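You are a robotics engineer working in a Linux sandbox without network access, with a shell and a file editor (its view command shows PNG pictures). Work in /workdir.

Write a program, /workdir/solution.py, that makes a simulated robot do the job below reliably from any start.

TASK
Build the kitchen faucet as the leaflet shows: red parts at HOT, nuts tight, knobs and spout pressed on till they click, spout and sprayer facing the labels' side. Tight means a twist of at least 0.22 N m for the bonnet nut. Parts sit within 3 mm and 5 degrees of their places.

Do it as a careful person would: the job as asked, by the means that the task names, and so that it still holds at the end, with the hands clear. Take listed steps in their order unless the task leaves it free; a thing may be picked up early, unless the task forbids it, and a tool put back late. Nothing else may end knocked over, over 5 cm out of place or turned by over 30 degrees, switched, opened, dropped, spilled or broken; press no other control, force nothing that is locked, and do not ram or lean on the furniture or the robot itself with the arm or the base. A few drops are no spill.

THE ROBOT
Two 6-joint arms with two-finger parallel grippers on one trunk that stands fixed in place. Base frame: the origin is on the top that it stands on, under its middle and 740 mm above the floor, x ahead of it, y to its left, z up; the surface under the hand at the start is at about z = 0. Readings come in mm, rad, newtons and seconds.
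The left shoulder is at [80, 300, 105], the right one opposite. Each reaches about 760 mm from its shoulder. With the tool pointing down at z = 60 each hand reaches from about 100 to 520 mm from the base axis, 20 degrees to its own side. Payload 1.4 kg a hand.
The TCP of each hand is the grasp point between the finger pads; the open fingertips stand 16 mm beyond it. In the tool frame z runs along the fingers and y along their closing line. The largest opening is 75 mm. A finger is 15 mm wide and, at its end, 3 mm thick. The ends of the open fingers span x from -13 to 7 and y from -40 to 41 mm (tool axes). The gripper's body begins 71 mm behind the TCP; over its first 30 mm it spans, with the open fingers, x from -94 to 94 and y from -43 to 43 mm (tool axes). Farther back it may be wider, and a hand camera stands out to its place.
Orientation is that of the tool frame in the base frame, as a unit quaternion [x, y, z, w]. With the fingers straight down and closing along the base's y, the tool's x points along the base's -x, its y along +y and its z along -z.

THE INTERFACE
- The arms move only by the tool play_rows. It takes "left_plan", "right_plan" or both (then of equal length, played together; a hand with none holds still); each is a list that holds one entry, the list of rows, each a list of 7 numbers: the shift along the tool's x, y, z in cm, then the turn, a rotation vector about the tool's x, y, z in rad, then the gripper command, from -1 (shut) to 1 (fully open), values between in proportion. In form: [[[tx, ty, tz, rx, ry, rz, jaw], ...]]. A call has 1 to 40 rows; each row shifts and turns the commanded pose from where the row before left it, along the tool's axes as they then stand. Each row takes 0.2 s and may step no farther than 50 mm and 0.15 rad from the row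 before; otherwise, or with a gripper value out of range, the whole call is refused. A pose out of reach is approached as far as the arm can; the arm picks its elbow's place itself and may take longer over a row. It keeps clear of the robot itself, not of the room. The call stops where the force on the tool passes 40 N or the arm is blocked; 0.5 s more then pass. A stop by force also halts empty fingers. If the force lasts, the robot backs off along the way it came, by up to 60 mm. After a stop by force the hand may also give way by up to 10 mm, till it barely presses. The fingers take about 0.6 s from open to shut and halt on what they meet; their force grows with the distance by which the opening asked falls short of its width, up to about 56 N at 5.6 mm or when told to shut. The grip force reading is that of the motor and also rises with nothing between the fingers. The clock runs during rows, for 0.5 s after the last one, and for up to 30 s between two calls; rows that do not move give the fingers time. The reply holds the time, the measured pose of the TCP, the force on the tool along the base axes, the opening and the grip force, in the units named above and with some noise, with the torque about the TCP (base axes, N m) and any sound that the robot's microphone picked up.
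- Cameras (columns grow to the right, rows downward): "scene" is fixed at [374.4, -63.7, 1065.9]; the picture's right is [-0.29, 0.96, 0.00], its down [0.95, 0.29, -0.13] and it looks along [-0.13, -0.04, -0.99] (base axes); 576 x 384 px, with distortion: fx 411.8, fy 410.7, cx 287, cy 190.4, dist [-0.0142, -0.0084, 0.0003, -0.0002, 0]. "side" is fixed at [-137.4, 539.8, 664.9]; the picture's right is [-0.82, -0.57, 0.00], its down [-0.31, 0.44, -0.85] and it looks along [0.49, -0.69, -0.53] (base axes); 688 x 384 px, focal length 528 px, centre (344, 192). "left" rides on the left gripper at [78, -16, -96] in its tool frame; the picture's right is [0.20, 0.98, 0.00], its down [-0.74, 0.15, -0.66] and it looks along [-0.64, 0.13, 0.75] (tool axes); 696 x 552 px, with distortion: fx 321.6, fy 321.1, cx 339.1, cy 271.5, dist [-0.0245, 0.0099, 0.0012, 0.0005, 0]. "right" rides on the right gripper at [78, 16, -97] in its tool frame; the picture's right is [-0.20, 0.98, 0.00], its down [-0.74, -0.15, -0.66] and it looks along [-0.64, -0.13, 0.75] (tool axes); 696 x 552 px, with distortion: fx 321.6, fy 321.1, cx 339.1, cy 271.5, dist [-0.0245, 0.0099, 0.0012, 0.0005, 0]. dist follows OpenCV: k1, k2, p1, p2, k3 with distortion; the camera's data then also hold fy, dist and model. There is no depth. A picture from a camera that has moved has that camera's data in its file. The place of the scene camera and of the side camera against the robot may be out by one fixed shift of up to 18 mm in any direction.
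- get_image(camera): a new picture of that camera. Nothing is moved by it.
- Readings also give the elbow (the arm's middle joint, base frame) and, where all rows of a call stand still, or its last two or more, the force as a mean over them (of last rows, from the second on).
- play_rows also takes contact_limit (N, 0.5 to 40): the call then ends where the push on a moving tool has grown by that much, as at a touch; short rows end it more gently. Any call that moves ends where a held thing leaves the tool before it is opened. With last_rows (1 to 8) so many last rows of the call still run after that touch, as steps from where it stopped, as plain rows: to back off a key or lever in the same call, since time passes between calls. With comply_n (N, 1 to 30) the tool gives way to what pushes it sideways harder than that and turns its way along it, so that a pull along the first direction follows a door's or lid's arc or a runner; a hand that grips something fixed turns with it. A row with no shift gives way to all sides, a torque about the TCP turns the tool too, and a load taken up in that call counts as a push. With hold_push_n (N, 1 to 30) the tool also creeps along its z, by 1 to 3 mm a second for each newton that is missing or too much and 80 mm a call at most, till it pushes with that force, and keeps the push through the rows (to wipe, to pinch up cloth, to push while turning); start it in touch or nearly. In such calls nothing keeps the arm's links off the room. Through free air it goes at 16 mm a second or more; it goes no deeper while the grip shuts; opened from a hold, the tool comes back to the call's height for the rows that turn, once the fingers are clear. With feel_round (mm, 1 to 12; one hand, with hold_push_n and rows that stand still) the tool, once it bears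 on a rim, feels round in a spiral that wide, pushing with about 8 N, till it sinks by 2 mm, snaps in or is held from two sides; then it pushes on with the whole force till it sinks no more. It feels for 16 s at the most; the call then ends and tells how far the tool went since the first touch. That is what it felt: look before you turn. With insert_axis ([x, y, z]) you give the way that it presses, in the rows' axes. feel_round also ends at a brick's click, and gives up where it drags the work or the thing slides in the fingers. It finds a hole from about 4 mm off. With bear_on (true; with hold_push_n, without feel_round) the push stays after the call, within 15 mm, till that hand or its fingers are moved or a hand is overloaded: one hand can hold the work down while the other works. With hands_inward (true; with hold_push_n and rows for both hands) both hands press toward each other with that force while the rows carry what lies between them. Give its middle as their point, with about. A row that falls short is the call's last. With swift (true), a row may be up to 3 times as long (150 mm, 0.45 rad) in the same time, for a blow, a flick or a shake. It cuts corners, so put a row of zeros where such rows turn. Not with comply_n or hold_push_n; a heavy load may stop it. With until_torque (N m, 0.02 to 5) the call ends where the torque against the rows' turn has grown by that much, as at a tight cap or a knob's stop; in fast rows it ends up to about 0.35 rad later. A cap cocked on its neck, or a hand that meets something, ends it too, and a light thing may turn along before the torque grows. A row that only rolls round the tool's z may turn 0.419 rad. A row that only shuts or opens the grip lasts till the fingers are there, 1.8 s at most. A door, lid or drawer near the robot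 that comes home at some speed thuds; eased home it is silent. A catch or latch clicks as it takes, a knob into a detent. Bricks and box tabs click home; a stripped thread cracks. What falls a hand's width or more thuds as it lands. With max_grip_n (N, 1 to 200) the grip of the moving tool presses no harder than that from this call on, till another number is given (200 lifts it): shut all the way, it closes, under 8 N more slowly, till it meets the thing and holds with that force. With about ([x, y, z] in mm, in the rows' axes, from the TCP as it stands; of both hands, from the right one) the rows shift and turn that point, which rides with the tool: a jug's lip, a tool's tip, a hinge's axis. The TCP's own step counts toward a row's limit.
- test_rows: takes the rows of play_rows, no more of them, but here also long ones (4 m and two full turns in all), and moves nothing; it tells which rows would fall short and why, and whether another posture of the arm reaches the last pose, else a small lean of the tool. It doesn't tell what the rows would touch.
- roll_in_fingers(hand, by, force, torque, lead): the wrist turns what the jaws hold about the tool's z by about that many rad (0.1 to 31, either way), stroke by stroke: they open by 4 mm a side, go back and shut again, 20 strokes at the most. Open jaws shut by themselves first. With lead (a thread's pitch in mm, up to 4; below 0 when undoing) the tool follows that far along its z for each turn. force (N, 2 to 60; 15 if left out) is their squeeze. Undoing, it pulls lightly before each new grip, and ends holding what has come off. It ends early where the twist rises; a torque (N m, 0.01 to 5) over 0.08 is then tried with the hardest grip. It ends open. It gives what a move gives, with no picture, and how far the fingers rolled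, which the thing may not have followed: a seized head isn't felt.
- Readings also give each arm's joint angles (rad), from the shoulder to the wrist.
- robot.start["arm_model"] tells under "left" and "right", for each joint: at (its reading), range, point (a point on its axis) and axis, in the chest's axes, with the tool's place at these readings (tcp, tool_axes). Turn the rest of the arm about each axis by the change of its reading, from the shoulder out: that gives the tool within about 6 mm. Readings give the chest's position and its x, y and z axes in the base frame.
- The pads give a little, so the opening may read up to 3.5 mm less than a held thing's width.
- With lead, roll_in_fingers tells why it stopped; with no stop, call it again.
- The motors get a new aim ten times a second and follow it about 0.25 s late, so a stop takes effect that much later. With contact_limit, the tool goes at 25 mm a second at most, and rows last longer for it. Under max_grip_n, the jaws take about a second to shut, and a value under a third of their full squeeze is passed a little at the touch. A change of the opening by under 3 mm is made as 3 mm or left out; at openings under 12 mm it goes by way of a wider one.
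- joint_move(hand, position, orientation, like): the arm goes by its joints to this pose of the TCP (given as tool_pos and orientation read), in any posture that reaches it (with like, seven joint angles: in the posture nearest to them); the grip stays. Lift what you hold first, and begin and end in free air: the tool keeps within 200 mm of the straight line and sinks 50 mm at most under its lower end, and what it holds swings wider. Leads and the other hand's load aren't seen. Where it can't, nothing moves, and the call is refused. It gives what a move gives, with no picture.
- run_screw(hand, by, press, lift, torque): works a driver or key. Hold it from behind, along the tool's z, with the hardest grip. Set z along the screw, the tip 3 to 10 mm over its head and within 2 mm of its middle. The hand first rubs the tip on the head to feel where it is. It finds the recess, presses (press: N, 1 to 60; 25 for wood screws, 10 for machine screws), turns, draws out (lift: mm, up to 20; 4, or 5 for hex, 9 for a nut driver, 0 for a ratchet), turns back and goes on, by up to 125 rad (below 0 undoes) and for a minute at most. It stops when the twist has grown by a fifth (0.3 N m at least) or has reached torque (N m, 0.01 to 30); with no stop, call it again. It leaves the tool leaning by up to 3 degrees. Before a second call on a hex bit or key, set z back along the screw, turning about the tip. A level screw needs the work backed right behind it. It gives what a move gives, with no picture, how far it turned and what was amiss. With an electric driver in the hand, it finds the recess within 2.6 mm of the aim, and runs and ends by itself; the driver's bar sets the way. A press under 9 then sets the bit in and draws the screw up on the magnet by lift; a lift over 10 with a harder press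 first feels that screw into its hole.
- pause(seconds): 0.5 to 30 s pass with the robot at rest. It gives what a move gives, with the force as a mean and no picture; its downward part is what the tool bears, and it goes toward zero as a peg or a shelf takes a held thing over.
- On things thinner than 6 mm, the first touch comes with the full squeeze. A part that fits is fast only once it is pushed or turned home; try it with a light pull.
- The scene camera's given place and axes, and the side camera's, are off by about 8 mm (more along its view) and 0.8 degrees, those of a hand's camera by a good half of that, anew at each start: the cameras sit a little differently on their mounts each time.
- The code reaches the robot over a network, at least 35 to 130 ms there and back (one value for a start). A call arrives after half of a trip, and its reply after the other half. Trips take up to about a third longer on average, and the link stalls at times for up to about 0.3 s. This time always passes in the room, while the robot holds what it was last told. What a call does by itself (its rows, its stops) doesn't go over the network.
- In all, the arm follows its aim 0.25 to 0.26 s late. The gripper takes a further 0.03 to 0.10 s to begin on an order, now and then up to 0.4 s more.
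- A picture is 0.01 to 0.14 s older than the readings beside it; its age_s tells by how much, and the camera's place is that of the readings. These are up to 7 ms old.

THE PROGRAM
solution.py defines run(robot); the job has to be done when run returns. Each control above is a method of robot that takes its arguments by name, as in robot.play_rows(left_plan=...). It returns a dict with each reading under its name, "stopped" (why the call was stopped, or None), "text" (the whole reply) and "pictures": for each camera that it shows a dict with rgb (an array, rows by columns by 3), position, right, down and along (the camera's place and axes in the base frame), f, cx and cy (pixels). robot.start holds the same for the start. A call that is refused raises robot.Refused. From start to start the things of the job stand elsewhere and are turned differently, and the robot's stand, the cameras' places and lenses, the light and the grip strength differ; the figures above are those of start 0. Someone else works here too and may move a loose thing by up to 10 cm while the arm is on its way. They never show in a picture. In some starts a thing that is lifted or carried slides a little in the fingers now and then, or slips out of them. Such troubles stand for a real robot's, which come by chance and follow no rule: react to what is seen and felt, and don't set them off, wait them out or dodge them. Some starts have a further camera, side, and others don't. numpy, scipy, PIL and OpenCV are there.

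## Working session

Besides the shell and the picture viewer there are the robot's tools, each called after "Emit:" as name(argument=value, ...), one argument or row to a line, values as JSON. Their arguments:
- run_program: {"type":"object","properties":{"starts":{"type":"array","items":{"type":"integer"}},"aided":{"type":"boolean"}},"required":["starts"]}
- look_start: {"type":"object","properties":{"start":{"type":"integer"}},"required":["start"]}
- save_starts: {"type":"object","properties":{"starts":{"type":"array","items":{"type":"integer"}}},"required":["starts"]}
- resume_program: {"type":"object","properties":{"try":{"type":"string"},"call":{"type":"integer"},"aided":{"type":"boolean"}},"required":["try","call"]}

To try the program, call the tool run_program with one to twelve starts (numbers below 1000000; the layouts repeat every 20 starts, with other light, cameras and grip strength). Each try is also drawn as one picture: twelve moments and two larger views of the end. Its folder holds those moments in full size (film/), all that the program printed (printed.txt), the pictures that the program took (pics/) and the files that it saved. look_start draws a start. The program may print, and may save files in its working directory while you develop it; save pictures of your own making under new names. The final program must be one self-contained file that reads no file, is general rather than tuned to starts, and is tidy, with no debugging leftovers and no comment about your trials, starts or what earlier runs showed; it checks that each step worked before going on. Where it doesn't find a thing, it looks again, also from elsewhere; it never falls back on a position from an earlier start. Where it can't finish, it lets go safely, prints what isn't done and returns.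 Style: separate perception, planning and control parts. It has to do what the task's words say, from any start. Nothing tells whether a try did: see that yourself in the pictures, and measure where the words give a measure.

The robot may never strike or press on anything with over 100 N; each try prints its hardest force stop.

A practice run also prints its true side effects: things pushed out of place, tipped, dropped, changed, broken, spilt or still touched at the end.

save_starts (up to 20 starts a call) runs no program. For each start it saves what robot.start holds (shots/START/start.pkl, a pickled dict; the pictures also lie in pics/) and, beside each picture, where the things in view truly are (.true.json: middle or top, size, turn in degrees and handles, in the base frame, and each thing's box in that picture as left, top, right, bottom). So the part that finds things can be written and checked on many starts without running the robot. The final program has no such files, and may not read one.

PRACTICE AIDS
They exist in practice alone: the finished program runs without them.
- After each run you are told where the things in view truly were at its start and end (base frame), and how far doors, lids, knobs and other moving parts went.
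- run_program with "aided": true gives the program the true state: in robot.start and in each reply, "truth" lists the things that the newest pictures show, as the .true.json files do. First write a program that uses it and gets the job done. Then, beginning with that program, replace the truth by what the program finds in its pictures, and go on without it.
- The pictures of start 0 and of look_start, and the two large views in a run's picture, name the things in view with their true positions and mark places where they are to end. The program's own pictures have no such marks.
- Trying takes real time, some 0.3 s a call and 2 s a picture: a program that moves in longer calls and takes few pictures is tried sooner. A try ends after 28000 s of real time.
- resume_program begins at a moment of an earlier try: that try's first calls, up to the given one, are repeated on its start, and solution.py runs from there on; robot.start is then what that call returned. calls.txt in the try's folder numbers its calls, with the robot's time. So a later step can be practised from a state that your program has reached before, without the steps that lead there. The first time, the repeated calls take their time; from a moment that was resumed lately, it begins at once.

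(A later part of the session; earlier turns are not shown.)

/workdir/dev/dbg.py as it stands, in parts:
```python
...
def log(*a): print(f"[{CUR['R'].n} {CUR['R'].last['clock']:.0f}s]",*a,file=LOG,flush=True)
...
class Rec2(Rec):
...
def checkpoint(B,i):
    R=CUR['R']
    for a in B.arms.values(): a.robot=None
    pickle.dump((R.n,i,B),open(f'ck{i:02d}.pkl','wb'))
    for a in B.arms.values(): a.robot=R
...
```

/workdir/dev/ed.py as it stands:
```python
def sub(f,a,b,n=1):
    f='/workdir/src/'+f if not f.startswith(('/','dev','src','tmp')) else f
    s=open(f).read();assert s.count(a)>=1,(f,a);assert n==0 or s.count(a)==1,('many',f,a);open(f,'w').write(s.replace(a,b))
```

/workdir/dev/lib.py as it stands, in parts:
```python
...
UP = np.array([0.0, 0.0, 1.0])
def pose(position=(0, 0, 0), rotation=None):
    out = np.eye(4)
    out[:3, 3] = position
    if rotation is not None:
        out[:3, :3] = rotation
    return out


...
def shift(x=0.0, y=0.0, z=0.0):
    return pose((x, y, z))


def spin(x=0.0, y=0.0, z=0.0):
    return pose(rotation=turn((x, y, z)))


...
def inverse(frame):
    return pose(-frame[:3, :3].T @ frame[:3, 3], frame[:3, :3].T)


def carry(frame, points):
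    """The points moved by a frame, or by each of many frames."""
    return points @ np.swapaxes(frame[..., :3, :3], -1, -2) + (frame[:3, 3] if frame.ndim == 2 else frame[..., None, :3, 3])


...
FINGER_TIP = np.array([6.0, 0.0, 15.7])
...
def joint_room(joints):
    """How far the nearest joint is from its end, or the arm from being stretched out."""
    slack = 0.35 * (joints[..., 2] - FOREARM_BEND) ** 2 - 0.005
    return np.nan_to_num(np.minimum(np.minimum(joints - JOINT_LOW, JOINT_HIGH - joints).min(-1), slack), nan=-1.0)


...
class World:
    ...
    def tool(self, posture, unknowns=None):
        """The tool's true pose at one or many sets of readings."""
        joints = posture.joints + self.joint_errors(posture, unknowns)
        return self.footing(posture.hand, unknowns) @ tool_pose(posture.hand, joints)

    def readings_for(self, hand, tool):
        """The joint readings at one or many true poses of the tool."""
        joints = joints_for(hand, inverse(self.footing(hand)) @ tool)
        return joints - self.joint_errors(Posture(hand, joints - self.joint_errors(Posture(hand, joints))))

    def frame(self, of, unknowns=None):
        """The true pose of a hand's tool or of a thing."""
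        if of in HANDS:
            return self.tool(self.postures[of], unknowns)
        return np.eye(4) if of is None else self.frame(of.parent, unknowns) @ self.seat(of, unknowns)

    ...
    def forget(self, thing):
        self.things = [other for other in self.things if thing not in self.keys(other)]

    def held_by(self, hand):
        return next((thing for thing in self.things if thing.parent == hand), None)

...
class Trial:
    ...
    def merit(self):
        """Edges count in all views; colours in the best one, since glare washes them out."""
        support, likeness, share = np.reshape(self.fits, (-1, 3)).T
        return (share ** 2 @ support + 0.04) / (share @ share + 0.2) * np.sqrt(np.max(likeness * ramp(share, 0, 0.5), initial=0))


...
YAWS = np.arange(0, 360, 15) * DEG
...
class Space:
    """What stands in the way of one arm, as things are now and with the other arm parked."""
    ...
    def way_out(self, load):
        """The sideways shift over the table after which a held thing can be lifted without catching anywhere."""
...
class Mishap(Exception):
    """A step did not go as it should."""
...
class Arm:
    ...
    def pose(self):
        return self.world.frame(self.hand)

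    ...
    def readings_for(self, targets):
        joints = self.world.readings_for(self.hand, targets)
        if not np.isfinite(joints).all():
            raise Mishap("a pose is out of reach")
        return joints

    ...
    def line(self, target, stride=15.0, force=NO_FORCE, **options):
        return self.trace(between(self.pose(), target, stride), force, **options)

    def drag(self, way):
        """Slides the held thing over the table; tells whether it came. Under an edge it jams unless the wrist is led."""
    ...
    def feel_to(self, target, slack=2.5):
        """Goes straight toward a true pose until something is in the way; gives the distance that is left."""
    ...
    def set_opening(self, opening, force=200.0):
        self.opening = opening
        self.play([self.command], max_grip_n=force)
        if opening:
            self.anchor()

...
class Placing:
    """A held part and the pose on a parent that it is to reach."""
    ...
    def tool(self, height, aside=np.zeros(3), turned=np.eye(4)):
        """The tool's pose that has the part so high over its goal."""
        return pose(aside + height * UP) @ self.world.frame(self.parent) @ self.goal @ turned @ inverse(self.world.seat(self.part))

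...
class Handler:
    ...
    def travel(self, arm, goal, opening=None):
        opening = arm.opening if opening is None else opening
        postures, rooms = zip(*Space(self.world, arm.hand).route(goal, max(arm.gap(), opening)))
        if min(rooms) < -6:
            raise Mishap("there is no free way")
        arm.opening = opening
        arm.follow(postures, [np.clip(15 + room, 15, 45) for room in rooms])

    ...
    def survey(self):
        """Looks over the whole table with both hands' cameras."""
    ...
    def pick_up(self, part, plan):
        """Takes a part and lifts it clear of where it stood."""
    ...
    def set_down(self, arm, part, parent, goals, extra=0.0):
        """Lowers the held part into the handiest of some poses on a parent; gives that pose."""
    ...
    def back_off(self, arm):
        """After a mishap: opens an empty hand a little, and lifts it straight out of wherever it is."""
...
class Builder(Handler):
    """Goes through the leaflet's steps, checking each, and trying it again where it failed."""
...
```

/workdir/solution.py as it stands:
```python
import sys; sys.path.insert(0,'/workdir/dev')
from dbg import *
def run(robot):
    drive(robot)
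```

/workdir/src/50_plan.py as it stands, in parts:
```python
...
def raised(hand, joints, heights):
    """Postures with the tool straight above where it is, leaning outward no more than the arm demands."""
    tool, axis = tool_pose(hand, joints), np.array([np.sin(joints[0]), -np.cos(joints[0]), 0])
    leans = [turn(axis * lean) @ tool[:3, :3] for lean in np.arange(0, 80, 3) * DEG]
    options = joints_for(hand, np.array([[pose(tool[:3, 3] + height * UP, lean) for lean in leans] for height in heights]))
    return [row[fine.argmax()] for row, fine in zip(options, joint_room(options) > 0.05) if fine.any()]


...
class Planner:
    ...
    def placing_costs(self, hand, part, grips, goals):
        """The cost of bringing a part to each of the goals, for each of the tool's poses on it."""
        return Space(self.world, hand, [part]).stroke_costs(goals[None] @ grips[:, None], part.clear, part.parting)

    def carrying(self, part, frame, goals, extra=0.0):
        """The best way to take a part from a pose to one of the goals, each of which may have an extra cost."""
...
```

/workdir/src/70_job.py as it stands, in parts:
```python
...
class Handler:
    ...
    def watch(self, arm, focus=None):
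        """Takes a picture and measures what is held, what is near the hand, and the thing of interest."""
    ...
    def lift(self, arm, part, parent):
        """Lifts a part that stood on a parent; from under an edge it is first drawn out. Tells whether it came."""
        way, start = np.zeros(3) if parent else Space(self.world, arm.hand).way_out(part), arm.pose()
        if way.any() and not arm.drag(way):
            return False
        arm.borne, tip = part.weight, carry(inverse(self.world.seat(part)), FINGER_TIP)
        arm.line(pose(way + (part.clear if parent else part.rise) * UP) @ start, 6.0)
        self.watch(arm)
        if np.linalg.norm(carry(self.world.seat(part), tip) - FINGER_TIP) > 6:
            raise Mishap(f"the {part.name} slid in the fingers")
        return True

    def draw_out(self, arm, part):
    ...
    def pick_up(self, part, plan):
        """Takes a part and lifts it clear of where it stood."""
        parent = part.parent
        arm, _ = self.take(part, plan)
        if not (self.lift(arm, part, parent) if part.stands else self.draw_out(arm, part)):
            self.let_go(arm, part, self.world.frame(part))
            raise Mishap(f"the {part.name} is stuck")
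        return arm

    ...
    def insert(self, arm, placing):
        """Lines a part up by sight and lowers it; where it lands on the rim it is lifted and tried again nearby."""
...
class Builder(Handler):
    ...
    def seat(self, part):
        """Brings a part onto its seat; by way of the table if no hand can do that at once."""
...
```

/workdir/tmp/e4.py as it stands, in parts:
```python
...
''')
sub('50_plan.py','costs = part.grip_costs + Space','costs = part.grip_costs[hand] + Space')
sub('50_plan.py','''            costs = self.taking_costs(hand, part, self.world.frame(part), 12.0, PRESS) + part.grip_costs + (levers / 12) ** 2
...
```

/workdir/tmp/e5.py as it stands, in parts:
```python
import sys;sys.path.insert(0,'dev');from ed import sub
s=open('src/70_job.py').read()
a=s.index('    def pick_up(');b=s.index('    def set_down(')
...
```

```bash
cd /workdir && ./lg 033_start3 0 2000 e; ./lg 033_start3 30 110 s b
```

```text
0 STEP 0 seat deck plate
44 way_out [-17.3 10.0 0.0]
59 !! seat deck plate: the deck plate is stuck
103 way_out [-20.0 0.0 0.0]
132 STEP 1 seat red cartridge
158 STEP 2 seat blue cartridge
187 STEP 3 seat bonnet nut
218 STEP 4 tighten bonnet nut
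276 STEP 5 seat bonnet nut
307 STEP 6 tighten bonnet nut
357 STEP 7 seat red knob
365 way_out [0.0 20.0 0.0]
386 STEP 8 press red knob
399 >> heard: snap
406 STEP 9 seat blue knob
408 !! seat blue knob: the blue knob is not where it was
477 STEP 10 press blue knob
493 >> heard: snap
500 STEP 11 seat spout ring
531 STEP 12 seat spout
566 STEP 13 face spout
587 STEP 14 press spout
603 >> heard: snap
611 STEP 15 face spout
611 STEP 16 seat side sprayer
641 STEP 17 face side sprayer
37 see l pla .81 2.4/0.3; pla .80 2.0/0.7
40 see l pla .81 1.2/0.2; pla .81 1.2/0.3
43 felt [-1.2 2.2 -3.6] [0.6 0.2 0.0] F [0.8, -0.5, 1.3]
43 reached deck plate left cost 0.9 pitch 10 head -136 goal 1 miss [-1.2 2.2 -3.6]
44 gap 53.5 53.3
44 way_out [-17.3 10.0 0.0]
46 bear 0 moved [1.1 0.9 -0.4] [0.1 0.0 -0.2] F [-0.3, -0.1, -0.1] T [0.6, 0.18, -0.15]
48 bear 0 moved [3.6 -0.3 -0.4] [-0.2 -0.5 -0.1] F [0.0, 2.1, -1.3] T [0.34, 0.11, -0.1]
50 bear 0 moved [3.7 -0.4 -0.0] [-0.2 -0.6 0.0] F [-0.1, 1.3, 0.2] T [0.17, 0.13, -0.14]
52 bear 0 moved [4.9 -0.4 0.2] [-0.3 -0.8 0.0] F [1.6, -2.0, 1.9] T [0.08, -0.07, -0.01]
54 bear 0 moved [5.4 -0.5 0.3] [-0.2 -1.1 -0.0] F [0.9, -0.5, 0.6] T [-0.21, -0.1, 0.0]
55 bear 0 moved [0.9 0.1 0.2] [-0.0 -0.1 0.1] F [-0.5, 0.4, 0.2] T [-0.18, -0.04, 0.05]
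58 see l pla .74 1.2/1.5; pla .81 1.5/1.9
59 !! seat deck plate: the deck plate is stuck
60 bear 0 moved [0.5 0.2 -0.5] [0.0 0.0 0.1] F [0.0, 0.2, 0.4] T [0.0, 0.05, -0.01]
63 bear 0 moved [1.1 0.3 -0.2] [0.2 -0.0 0.1] F [0.3, 0.4, -0.6] T [0.02, 0.01, 0.02]
97 see bod .88 0.9/0.2; pla .93 0.3/0.1; pla .92 0.6/0.1
100 see bod .86 1.9/0.3; pla .85 0.3/0.0; pla .86 0.3/0.4
102 felt [-0.4 0.8 1.1] [0.1 -0.1 0.1] F [0.6, -0.3, 1.0]
102 reached deck plate right cost 0.9 pitch 10 head 38 goal 1 miss [-0.4 0.8 1.1]
103 gap 53.5 52.7
103 way_out [-20.0 0.0 0.0]
105 bear 0 moved [1.1 2.0 -0.1] [0.4 -0.1 -0.7] F [0.2, -2.0, 1.1] T [0.39, 0.01, -0.15]
107 bear 0 moved [2.3 3.7 0.0] [0.9 -0.4 -0.6] F [0.8, 0.0, -0.3] T [0.12, 0.12, -0.11]
109 bear 0 moved [2.0 4.7 -0.0] [1.0 -0.6 -0.4] F [0.0, 0.6, 0.1] T [0.19, 0.07, -0.1]
```

```bash
cd /workdir && ./lg 033_start6 250 266 s r t b; echo; ./lg 033_start6 429 445 s r t b; echo;  ./lg 033_start7 101 120 s r t b; echo; ./lg 033_start7 320 335 s r t b;  ./lg 033_start7 368 384 s r t b; ./lg 033_start7 545 560 s r t b
```

```text
250 left bonnet nut [0.0 -0.0 0.0 0.0]
250 STEP 5 seat bonnet nut
250 route r [33, 40]
251 route l [40, 40, 40, 23]
254 see l kno .61 1.4/0.2; nut .82 1.3/0.0; nut .83 1.3/0.5
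254 route l [27]
257 settled x1 [-1.1 -0.0 -1.3] [0.0 0.1 0.0]
258 see l kno .63 1.3/0.1; nut .86 0.8/0.0; nut .87 0.9/2.2
259 settled x1 [0.0 0.1 -0.3] [-0.2 -0.1 0.1]
260 felt [0.4 0.0 0.6] [-0.2 -0.4 0.1] F [0.1, -0.8, 0.9]
260 reached bonnet nut left cost 1.2 pitch 20 head 75 goal 16 miss [0.4 0.0 0.6]
261 gap 34.0 52.3
263 see l nut .85 0.3/0.4; nut .84 0.4/0.4; kno .67 0.6/0.1
263 route l [24, 30]
264 >> row 10 (left): the held thing left the tool
264 !! seat bonnet nut: row 10 (left): the held thing left the tool
265 bear 0 moved [0.8 0.4 0.1] [0.0 -0.1 0.2] F [0.2, 0.3, -0.1] T [0.0, 0.01, -0.01]

429 left red knob [0.2 0.9 0.2 0.0]
429 STEP 9 seat blue knob
429 route l [31, 18]
431 see l kno .56 2.0/0.2; kno .58 2.0/2.6
431 route l [24]
434 settled x1 [-1.4 -0.1 -0.5] [-0.0 0.1 -0.0]
435 see l kno .55 0.7/0.1; kno .55 0.8/0.8
436 felt [-1.3 -0.5 0.5] [0.0 0.1 -0.1] F [0.3, -0.1, 0.8]
436 reached blue knob left cost 1.7 pitch 46 head 15 goal 18 miss [-1.3 -0.5 0.5]
437 gap 45.2 52.5
439 see l kno .57 0.8/2.2; kno .65 0.9/0.3; kno .56 1.2/3.1
439 route l [30, 20, 21]
440 >> row 5 (left): the held thing left the tool
440 !! seat blue knob: row 5 (left): the held thing left the tool
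441 bear 0 moved [0.1 0.5 -0.2] [0.0 0.0 0.1] F [0.6, 0.2, 0.1] T [-0.03, 0.01, -0.04]

101 left deck plate [0.1 -0.2 0.7 0.1]
101 STEP 1 seat red cartridge
101 route r [26, 13]
103 see r pla .77 0.9/0.6; car .73 1.6/0.1; car .73 1.7/4.1
103 route r [21]
106 see r pla .83 0.5/0.1; car .67 0.3/0.0; car .68 0.3/0.9
107 settled x1 [-0.7 0.4 -0.4] [0.0 0.2 0.1]
109 felt [0.7 0.7 -1.7] [-0.0 0.0 0.1] F [0.0, -0.2, 0.8]
109 reached red cartridge right cost 1.7 pitch 10 head -8 goal 1 miss [0.7 0.7 -1.7]
110 gap 10.6 50.0
110 way_out [10.0 0.0 0.0]
112 bear 0 moved [-0.2 0.5 0.2] [0.0 0.0 0.1] F [0.6, 1.2, -1.1] T [-0.02, 0.02, 0.03]
114 see r car .64 1.1/1.0; car .67 7.5/11.0; car .69 0.3/1.3
114 !! seat red cartridge: the red cartridge slid in the fingers
115 bear 0 moved [0.2 0.1 0.1] [0.1 0.0 -0.0] F [-0.4, -0.3, -0.5] T [0.01, -0.03, 0.01]
115 route r [15, 18, 40]
116 >> row 15 (right): the held thing left the tool
116 !! seat red cartridge: row 15 (right): the held thing left the tool
117 bear 0 moved [0.2 0.0 0.0] [0.0 0.0 -0.0] F [0.2, 0.0, -0.5] T [-0.02, 0.0, 0.0]
118 bear 0 moved [0.0 0.0 0.0] [0.0 0.0 0.0] F [0.3, -0.5, 0.8] T [-0.06, 0.0, 0.0]

320 left bonnet nut [0.2 -0.0 0.1 0.0]
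320 STEP 5 seat bonnet nut
320 route r [6, 13, 40]
322 see r kno .73 0.9/0.1; nut .81 0.6/0.0; nut .81 0.7/0.0
322 route r [27]
325 see r kno .62 1.1/0.1; nut .83 0.8/0.0; nut .82 0.8/1.0
326 settled x1 [-0.2 0.2 -1.6] [-0.1 -0.0 0.0]
327 felt [-1.2 0.4 0.6] [0.3 -0.2 0.1] F [0.9, 1.5, 0.8]
327 reached bonnet nut right cost 1.2 pitch 20 head 0 goal 4 miss [-1.2 0.4 0.6]
328 gap 33.6 50.2
330 see r nut .25 4.0/2.6; nut .30 11.0/12.0; nut .28 30.1/3.7; nut .31 0.0/0.0; nut .29 0.0/0.0; nut .30 0.0/0.0; nut .28 0.0/0.0; nut .28 0.0/0.0; nut .30 0.0/0.0; nut .29 
330 route r [26, 38, 36]
331 >> row 1 (right): the held thing left the tool
331 !! seat bonnet nut: row 1 (right): the held thing left the tool
332 bear 0 moved [0.6 -0.5 0.8] [-0.0 -0.0 -0.1] F [1.1, -0.6, -2.5] T [0.02, 0.03, 0.01]
333 bear 0 moved [0.0 0.0 0.0] [0.0 0.0 0.0] F [-0.6, -0.6, 0.1] T [0.02, 0.0, -0.01]
368 route r [40, 40]
372 see r kno .68 0.4/0.0; nut .84 0.9/0.2; nut .85 0.9/1.2
372 route r [29]
376 settled x2 [-0.0 0.6 -0.8] [-0.2 -0.2 0.0]
377 see r kno .62 1.0/0.2; nut .87 0.7/0.0; nut .86 0.7/1.1
378 felt [0.6 0.2 0.8] [0.1 -0.3 0.0] F [0.4, 0.9, -0.3]
378 reached bonnet nut right cost 1.2 pitch 20 head 90 goal 22 miss [0.6 0.2 0.8]
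379 gap 33.4 49.9
380 >> row 4 (right): the held thing left the tool
380 !! seat bonnet nut: row 4 (right): the held thing left the tool
381 bear 0 moved [1.0 -1.9 -0.5] [-0.1 0.2 -0.5] F [2.0, -1.2, -1.4] T [0.0, 0.04, 0.0]
382 bear 0 moved [0.0 0.0 0.0] [0.0 0.0 0.0] F [0.4, 0.5, -0.3] T [0.0, 0.0, -0.01]
545 left red knob [1.2 1.0 0.6 0.0]
545 STEP 9 seat blue knob
545 route r [23, 34]
547 see r kno .76 2.6/0.2; kno .77 2.7/1.8
547 route r [26]
550 settled x1 [-0.0 0.6 1.1] [0.1 -0.2 0.1]
551 see r kno .70 0.5/0.0; kno .71 0.4/0.4
552 felt [-0.7 0.9 0.9] [0.2 -0.2 0.2] F [-2.0, -2.1, 0.5]
552 reached blue knob right cost 0.7 pitch 20 head 15 goal 18 miss [-0.7 0.9 0.9]
553 gap 45.4 50.4
555 see r kno .32 4.2/1.5; kno .67 13.1/0.9
555 !! seat blue knob: the blue knob slid in the fingers
556 bear 0 moved [-1.2 -0.3 -0.2] [0.0 0.1 0.0] F [0.1, 0.3, 0.6] T [0.02, -0.01, 0.02]
556 route r [12, 34]
558 see r kno .68 0.1/0.1; kno .71 1.5/0.9
```

View /workdir/runs/033_start6/film.png

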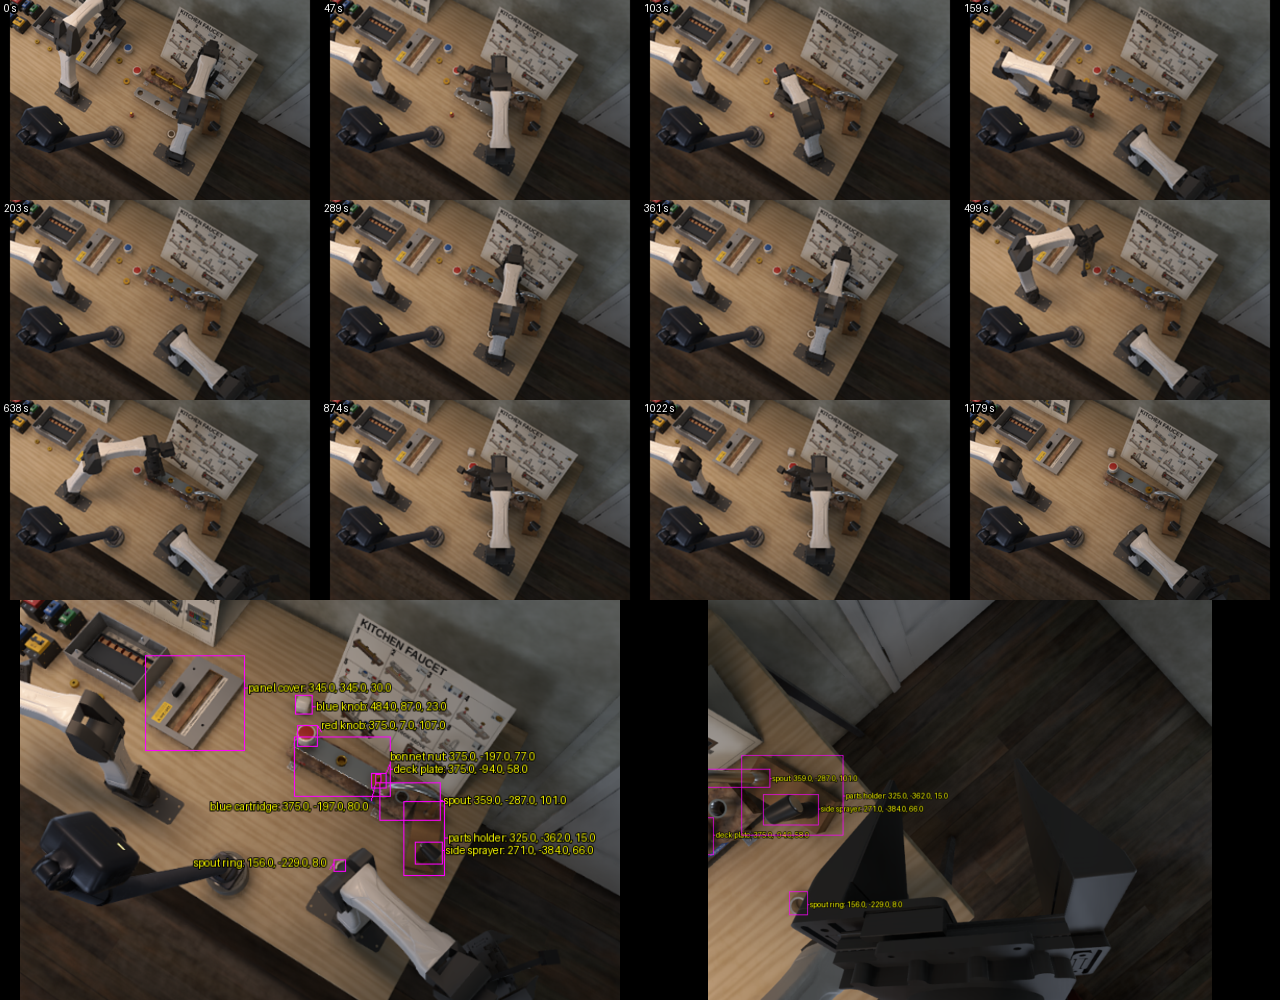

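```bash
cd /workdir && ./crop 3 0.6 300 300 1100 1000 033_start7 114 330 555 033_start6 263 439 431
```

```text
(no output)
```

View /workdir/tmp/a.png

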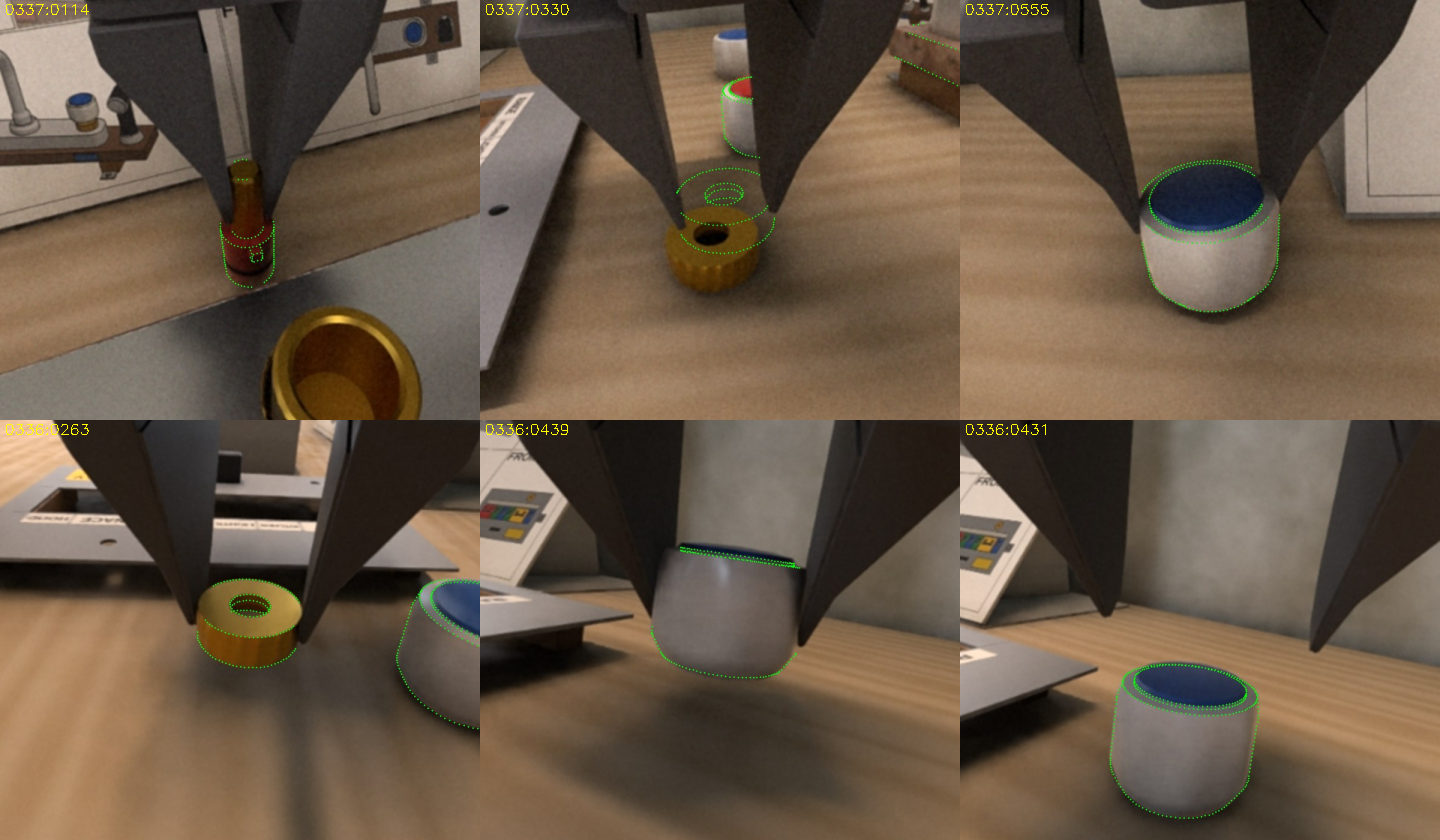

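```bash
cd /workdir
python3 - <<'E'
import sys
sys.path.insert(0,'dev')
from ed import sub
sub('70_job.py','''        way, start = np.zeros(3) if parent else Space(self.world, arm.hand).way_out(part), arm.pose()
        if way.any() and not arm.drag(way):
            return False
        arm.borne, tip = part.weight, carry(inverse(self.world.seat(part)), FINGER_TIP)
        arm.line(pose(way + (part.clear if parent else part.rise) * UP) @ start, 6.0)
        self.watch(arm)
        if np.linalg.norm(carry(self.world.seat(part), tip) - FINGER_TIP) > 6:
            raise Mishap(f"the {part.name} slid in the fingers")
        return True
''','''        way, hold = np.zeros(3) if parent else Space(self.world, arm.hand).way_out(part), self.world.seat(part)
        stood = pose(way) @ self.world.frame(part)
        if way.any() and not arm.drag(way):
            return False
        arm.borne = part.weight
        arm.line(shift(z=part.clear if parent else part.rise) @ stood @ inverse(hold), 6.0)
        self.watch(arm)
        slid = np.linalg.norm(carry(self.world.seat(part) @ inverse(hold), FINGER_TIP) - FINGER_TIP) > 6
        if slid:
            arm.feel_to(stood @ inverse(self.world.seat(part)))
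        return not slid
''')
sub('70_job.py','''            raise Mishap(f"the {part.name} is stuck")''','''            raise Mishap(f"the {part.name} is stuck, or slid in the fingers")''')
E
cat build.py; cat dev/hx.py; python3 build.py final; wc solution.py
```

```text
import glob,sys
src=''.join(open(f).read() for f in sorted(glob.glob('/workdir/src/*.py'))).rstrip()+'\n'
open('/workdir/dev/lib.py','w').write(src)
if len(sys.argv)>1 and sys.argv[1]=='final': open('/workdir/solution.py','w').write(src)
"""dev harness: call counter, checkpoints, overlays"""
import pickle,os,time,glob
from lib import *
import lib
np.set_printoptions(precision=2,suppress=True,linewidth=200)
def P(p,yaw=0,pitch=0): return pose(p,aim(yaw*DEG,pitch*DEG))
def Z(x,y,yaw,z=0): return pose((x,y,z),turn((0,0,yaw*DEG)))
def extra(r): return [l for l in r['text'].split('\n') if l.strip() and not l.startswith(('clock','left_','right_','chest','stops so far')) and 'joints allow' not in l]
class Rec:
    def __init__(s,robot,n=0): s.r=robot;s.start=robot.start;s.n=n;s.Refused=robot.Refused;s.last=robot.start;s.truth=robot.start.get('truth');s.log=[]
    def __getattr__(s,name):
        if name.startswith('__') or name=='r': raise AttributeError(name)
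        def f(**k):
            r=getattr(s.r,name)(**k);s.n+=1
            if r.get('truth'): s.truth=r['truth']
            if name!='get_image':
                s.last=r;e=extra(r)
                if e: print(f'  [{s.n}] >>',' | '.join(e)[:420])
            s.log.append((s.n,name,k,r));return r
        return f
def overlay(W,v,things,path,zoom=None):
    im=cv2.convertScaleAbs(v.rgb[...,::-1],alpha=1.3);s=2;im=cv2.resize(im,None,fx=s,fy=s,interpolation=cv2.INTER_CUBIC)
    for t in things:
        o=W.outline(v,t,W.belief.mean)
        if o:
            for u in o.place(W.belief.mean)[0]: cv2.circle(im,tuple(np.round((u+.5)*s-.5).astype(int)),1,(0,255,0),-1)
    cv2.imwrite(path,im[::-1,::-1],[cv2.IMWRITE_JPEG_QUALITY,88])
def save(name,R,*objs):
    arms=[a for o in objs if isinstance(o,dict) for a in o.values() if isinstance(a,Arm)]
    for a in arms: a.robot=None
    pickle.dump((R.n,os.getcwd(),objs),open(f'/workdir/tmp/ck_{name}.pkl','wb'));print('checkpoint',name,'call',R.n,os.getcwd())
    for a in arms: a.robot=R
def load(name,robot):
    n,_,objs=pickle.load(open(f'/workdir/tmp/ck_{name}.pkl','rb'));R=Rec(robot,n)
    for o in objs:
        if isinstance(o,dict):
            for a in o.values():
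                if isinstance(a,Arm): a.robot=R
    return (R,*objs)
  2287  13863 119483 solution.py
```

Emit:
run_program(
  starts=[113,114],
)

```text
start 113: the program crashed; ended at 946 s after 505 calls; force stops 0; side effects: none; picture: runs/034_start113/film.png
truly, at the start (base frame, mm): deck plate middle [162.0, -111.0, 13.0], turned 75.0 degrees; red cartridge middle [420.0, -16.0, 27.0], turned 169.0 degrees; blue cartridge middle [78.0, 52.0, 27.0], turned 8.0 degrees; spout ring middle [175.0, -294.0, 8.0], turned 78.0 degrees; side sprayer middle [338.0, -497.0, 60.0], turned 112.0 degrees; bonnet nut middle [197.0, 79.0, 6.0], turned -71.0 degrees; red knob middle [397.0, 55.0, 19.0], turned 148.0 degrees; bonnet nut middle [133.0, 152.0, 6.0], turned -9.0 degrees; blue knob middle [283.0, 151.0, 19.0], turned -145.0 degrees; spout middle [363.0, -332.0, 101.0], turned -160.0 degrees; panel cover middle [295.0, 295.0, 30.0], turned -180.0 degrees; cover rest middle [295.0, 295.0, 9.0], turned -90.0 degrees; parts holder middle [332.0, -408.0, 15.0], turned -70.0 degrees; faucet leaflet middle [568.0, -135.0, 133.0], turned -90.0 degrees; panel leaflet middle [564.0, 570.0, 133.0], turned -90.0 degrees
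truly, at the end (base frame, mm): deck plate middle [324.0, -145.0, 58.0], turned 90.0 degrees; red cartridge middle [325.0, -43.0, 80.0], turned 87.0 degrees; blue cartridge middle [325.0, -246.0, 80.0], turned -93.0 degrees; spout ring middle [325.0, -144.0, 78.0], turned -147.0 degrees; side sprayer middle [338.0, -497.0, 60.0], turned 112.0 degrees; bonnet nut middle [325.0, -247.0, 77.0], turned -132.0 degrees; red knob middle [325.0, -43.0, 107.0], turned 133.0 degrees; bonnet nut middle [325.0, -43.0, 77.0], turned 34.0 degrees; blue knob middle [325.0, -246.0, 107.0], turned 82.0 degrees; spout middle [266.0, -145.0, 149.0], turned -90.0 degrees; parts holder middle [332.0, -408.0, 15.0], turned -70.0 degrees; faucet leaflet middle [568.0, -135.0, 133.0], turned -90.0 degrees; panel cover middle [295.0, 295.0, 30.0], turned -180.0 degrees
Traceback (most recent call last):
  File "solution.py", line 2287, in run
    Builder(robot).build()
    ~~~~~~~~~~~~~~~~~~~~^^
  File "solution.py", line 2280, in build
    while steps and self.attempt(*steps[0]):
                    ~~~~~~~~~~~~^^^^^^^^^^^
  File "solution.py", line 2259, in attempt
    step(part)
    ~~~~^^^^^^
  File "solution.py", line 2160, in seat
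    arm = self.pick_up(part, direct)
  File "solution.py", line 2023, in pick_up
    arm, _ = self.take(part, plan)
             ~~~~~~~~~^^^^^^^^^^^^
  File "solution.py", line 1981, in take
    arm, choice = self.reach(part, plan)
                  ~~~~~~~~~~^^^^^^^^^^^^
  File "solution.py", line 1958, in reach
    self.travel(arm, way[-1])
                     ~~~^^^^
IndexError: list index out of range

start 114: the program ran to its end; ended at 1116 s after 593 calls; force stops 0; side effects: none; picture: runs/034_start114/film.png
truly, at the start (base frame, mm): deck plate middle [202.0, -81.0, 13.0], turned 96.0 degrees; red cartridge middle [208.0, 164.0, 27.0], turned 141.0 degrees; blue cartridge middle [475.0, 159.0, 27.0], turned -141.0 degrees; spout ring middle [278.0, -278.0, 8.0], turned -160.0 degrees; side sprayer middle [299.0, -439.0, 60.0], turned 179.0 degrees; bonnet nut middle [92.0, 44.0, 6.0], turned 43.0 degrees; red knob middle [390.0, 81.0, 19.0], turned 132.0 degrees; bonnet nut middle [266.0, 120.0, 6.0], turned -112.0 degrees; blue knob middle [411.0, 188.0, 19.0], turned 89.0 degrees; spout middle [410.0, -301.0, 101.0], turned -179.0 degrees; panel cover middle [345.0, 345.0, 30.0], turned -180.0 degrees; cover rest middle [345.0, 345.0, 9.0], turned -90.0 degrees; parts holder middle [356.0, -363.0, 15.0], turned -89.0 degrees; faucet leaflet middle [614.0, -125.0, 133.0], turned -90.0 degrees; panel leaflet middle [614.0, 620.0, 133.0], turned -90.0 degrees
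truly, at the end (base frame, mm): deck plate middle [374.0, -95.0, 58.0], turned 90.0 degrees; red cartridge middle [375.0, 7.0, 80.0], turned 90.0 degrees; blue cartridge middle [375.0, -197.0, 80.0], turned -92.0 degrees; spout ring middle [375.0, -95.0, 78.0], turned 155.0 degrees; side sprayer middle [370.0, -268.0, 89.0], turned -90.0 degrees; bonnet nut middle [375.0, -197.0, 77.0], turned 145.0 degrees; red knob middle [375.0, 7.0, 107.0], turned 160.0 degrees; bonnet nut middle [375.0, 7.0, 77.0], turned -73.0 degrees; blue knob middle [375.0, -197.0, 107.0], turned -18.0 degrees; spout middle [316.0, -95.0, 149.0], turned -90.0 degrees; panel cover middle [345.0, 345.0, 30.0], turned -180.0 degrees
seat blue knob: the blue knob is not where it was
The faucet is built.
```

```bash
cd /workdir && ls runs/034_start113 && tail -22 runs/034_start113/calls.txt | cut -c1-200 && ls runs/034_start113/pics | tail -8; cat tmp/pp.py
```

```text
calls.txt
film
film.png
pics
printed.txt
solution.py
484 918.8 s play_rows
485 918.9 s get_image
486 920.2 s play_rows
487 921.5 s play_rows
488 922.5 s play_rows
489 922.7 s get_image
490 925.3 s play_rows
491 927.0 s play_rows
492 928.0 s play_rows
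493 929.3 s play_rows
494 930.5 s play_rows
495 931.5 s play_rows
496 933.4 s play_rows
497 934.2 s play_rows
498 935.0 s play_rows
499 936.1 s play_rows
500 937.3 s play_rows
501 937.4 s get_image
502 939.2 s play_rows
503 940.4 s play_rows
504 946.2 s play_rows
505 946.3 s get_image
533_right.json
533_right.png
537_right.json
537_right.png
549_right.json
549_right.png
553_right.json
553_right.png
import sys,glob,cv2,numpy as np
def pic(run,n):
    calls=[l.split() for l in open(f'/workdir/runs/{run}/calls.txt')]
    k=sum(1 for c in calls if c[0].isdigit() and int(c[0])<=n and c[-1]=='get_image')
    fs=sorted(f for f in glob.glob(f'/workdir/runs/{run}/pics/*.png') if not f.split('/')[-1].startswith('000'))
    return fs[k-1]
if __name__=='__main__':
    ims=[]
    for run,a,b in (('031_start5',479,481),('031_start10',448,450)):
        A,B=(cv2.imread(pic(run,n))[::-1,::-1] for n in (a,b));print(pic(run,a),pic(run,b))
        e=cv2.Canny(cv2.GaussianBlur(A,(0,0),1),20,50);C=B.copy();C[e>0]=(0,255,0)
        ims.append(np.hstack([cv2.resize(x[220:552,280:660],None,fx=2,fy=2) for x in (A,C)]))
    cv2.imwrite('/workdir/tmp/a.png',np.vstack(ims))
```

View /workdir/runs/034_start113/film.png

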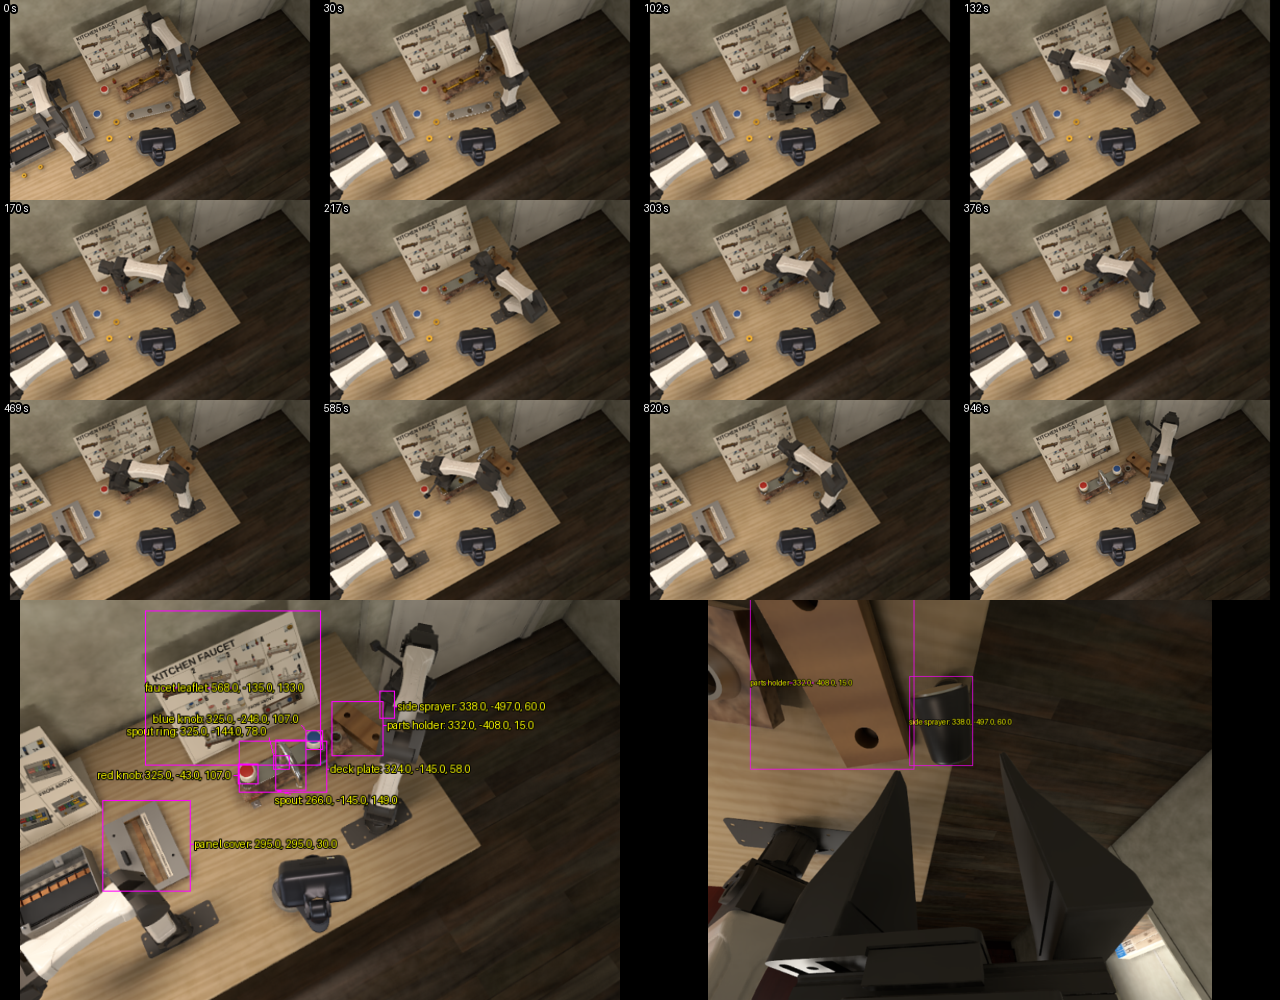

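```bash
cd /workdir && python3 - <<'E'
import sys
sys.path.insert(0,'dev')
from ed import sub
sub('50_plan.py','''    return [row[fine.argmax()] for row, fine in zip(options, joint_room(options) > 0.05) if fine.any()]
''','''    merits = np.minimum(joint_room(options), 0.05) - 0.001 * np.arange(len(leans))
    return [row[merit.argmax()] for row, merit in zip(options, merits) if merit.max() > -0.04] or [joints]
''')
E
python3 build.py
cat > dev/drop.py <<'E'
"""practice: drop every loose part somewhere on its way, then survey; saves the state"""
from dbg import *
def drops(robot,names=None):
    R=CUR['R']=Rec2(robot);B=Builder(R);rng=np.random.default_rng(int(os.getcwd().split('start')[-1])+7);k=B.kit;W=B.world
    B.survey()
    parts=[k.sprayer,k.spout,*k.knobs,*k.cartridges,*k.nuts,k.ring,k.plate]
    for part in parts:
        if names and not any(n in part.name for n in names): continue
        goals=part.seat@(part.turns if part.stands else np.array([spin(z=y) for y in YAWS]))
        try:
            arm=B.pick_up(part,lambda:B.planner.carrying(part,W.frame(part),W.frame(k.body)@goals))
        except Mishap as m:
            log('!!',part.name,m)
            for a in B.arms.values():
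                if W.held_by(a.hand): W.forget(W.held_by(a.hand))
                B.back_off(a)
            continue
        class Leak:
            Refused=R.Refused
            def joint_move(s,**a): return R.joint_move(**a)
            def play_rows(s,**a):
                rows=a[arm.hand+'_plan'][0];n=int(rng.integers(1,max(2,min(15,len(rows)-3))))
                if arm.opening==0:
                    arm.opening=min(part.width+5,75);log('DROP',part.name,'row',n,'of',len(rows))
                else: n=0
                for r in rows[n:]: r[6]=2*arm.opening/75-1
                return R.play_rows(**a)
        arm.robot=Leak()
        try: B.set_down.__func__;costs=B.planner.placing_costs(arm.hand,part,inverse(W.seat(part))[None],W.frame(k.body)@goals)[0];P_=Placing(W,part,k.body,goals[costs.argmin()]);B.travel(arm,raised(arm.hand,arm.readings_for(P_.tool(part.clear)),(0,16))[-1])
        except Mishap as m: log('!!',m)
        arm.robot=R;W.forget(part);arm.borne=0;arm.set_opening(75);B.back_off(arm)
    got=[];B.finder.take_stock=lambda views:got.append(views)
    for n in range(2):
        B.survey()
    del B.finder.take_stock
    R.get_image(camera='scene');B.stale=True
    for vs in got:
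        for v in vs: v.blurred={};v.rgb=v.rgb.astype(np.float16)
    checkpoint(B,0);pickle.dump((got,R.truth),open('views.pkl','wb'))
    print('call',R.n,'|',' | '.join(f"{t['name']} {[round(x) for x in t['centre']]} tilt {t.get('tilt')}" for t in R.truth if any(w in t['name'] for w in ('knob','cart','nut','spout','spray','plate','holder'))))
E
cat > solution.py <<'E'
import sys
sys.path.insert(0,'/workdir/dev')
from drop import *
def run(robot): drops(robot)
E
cat tmp/devsol.py; df -h /workdir | tail -1
```

```text
import sys; sys.path.insert(0,'/workdir/dev')
from dbg import *
def run(robot):
    drive(robot)
/dev/vda        252G   12G   70G  15% /
```

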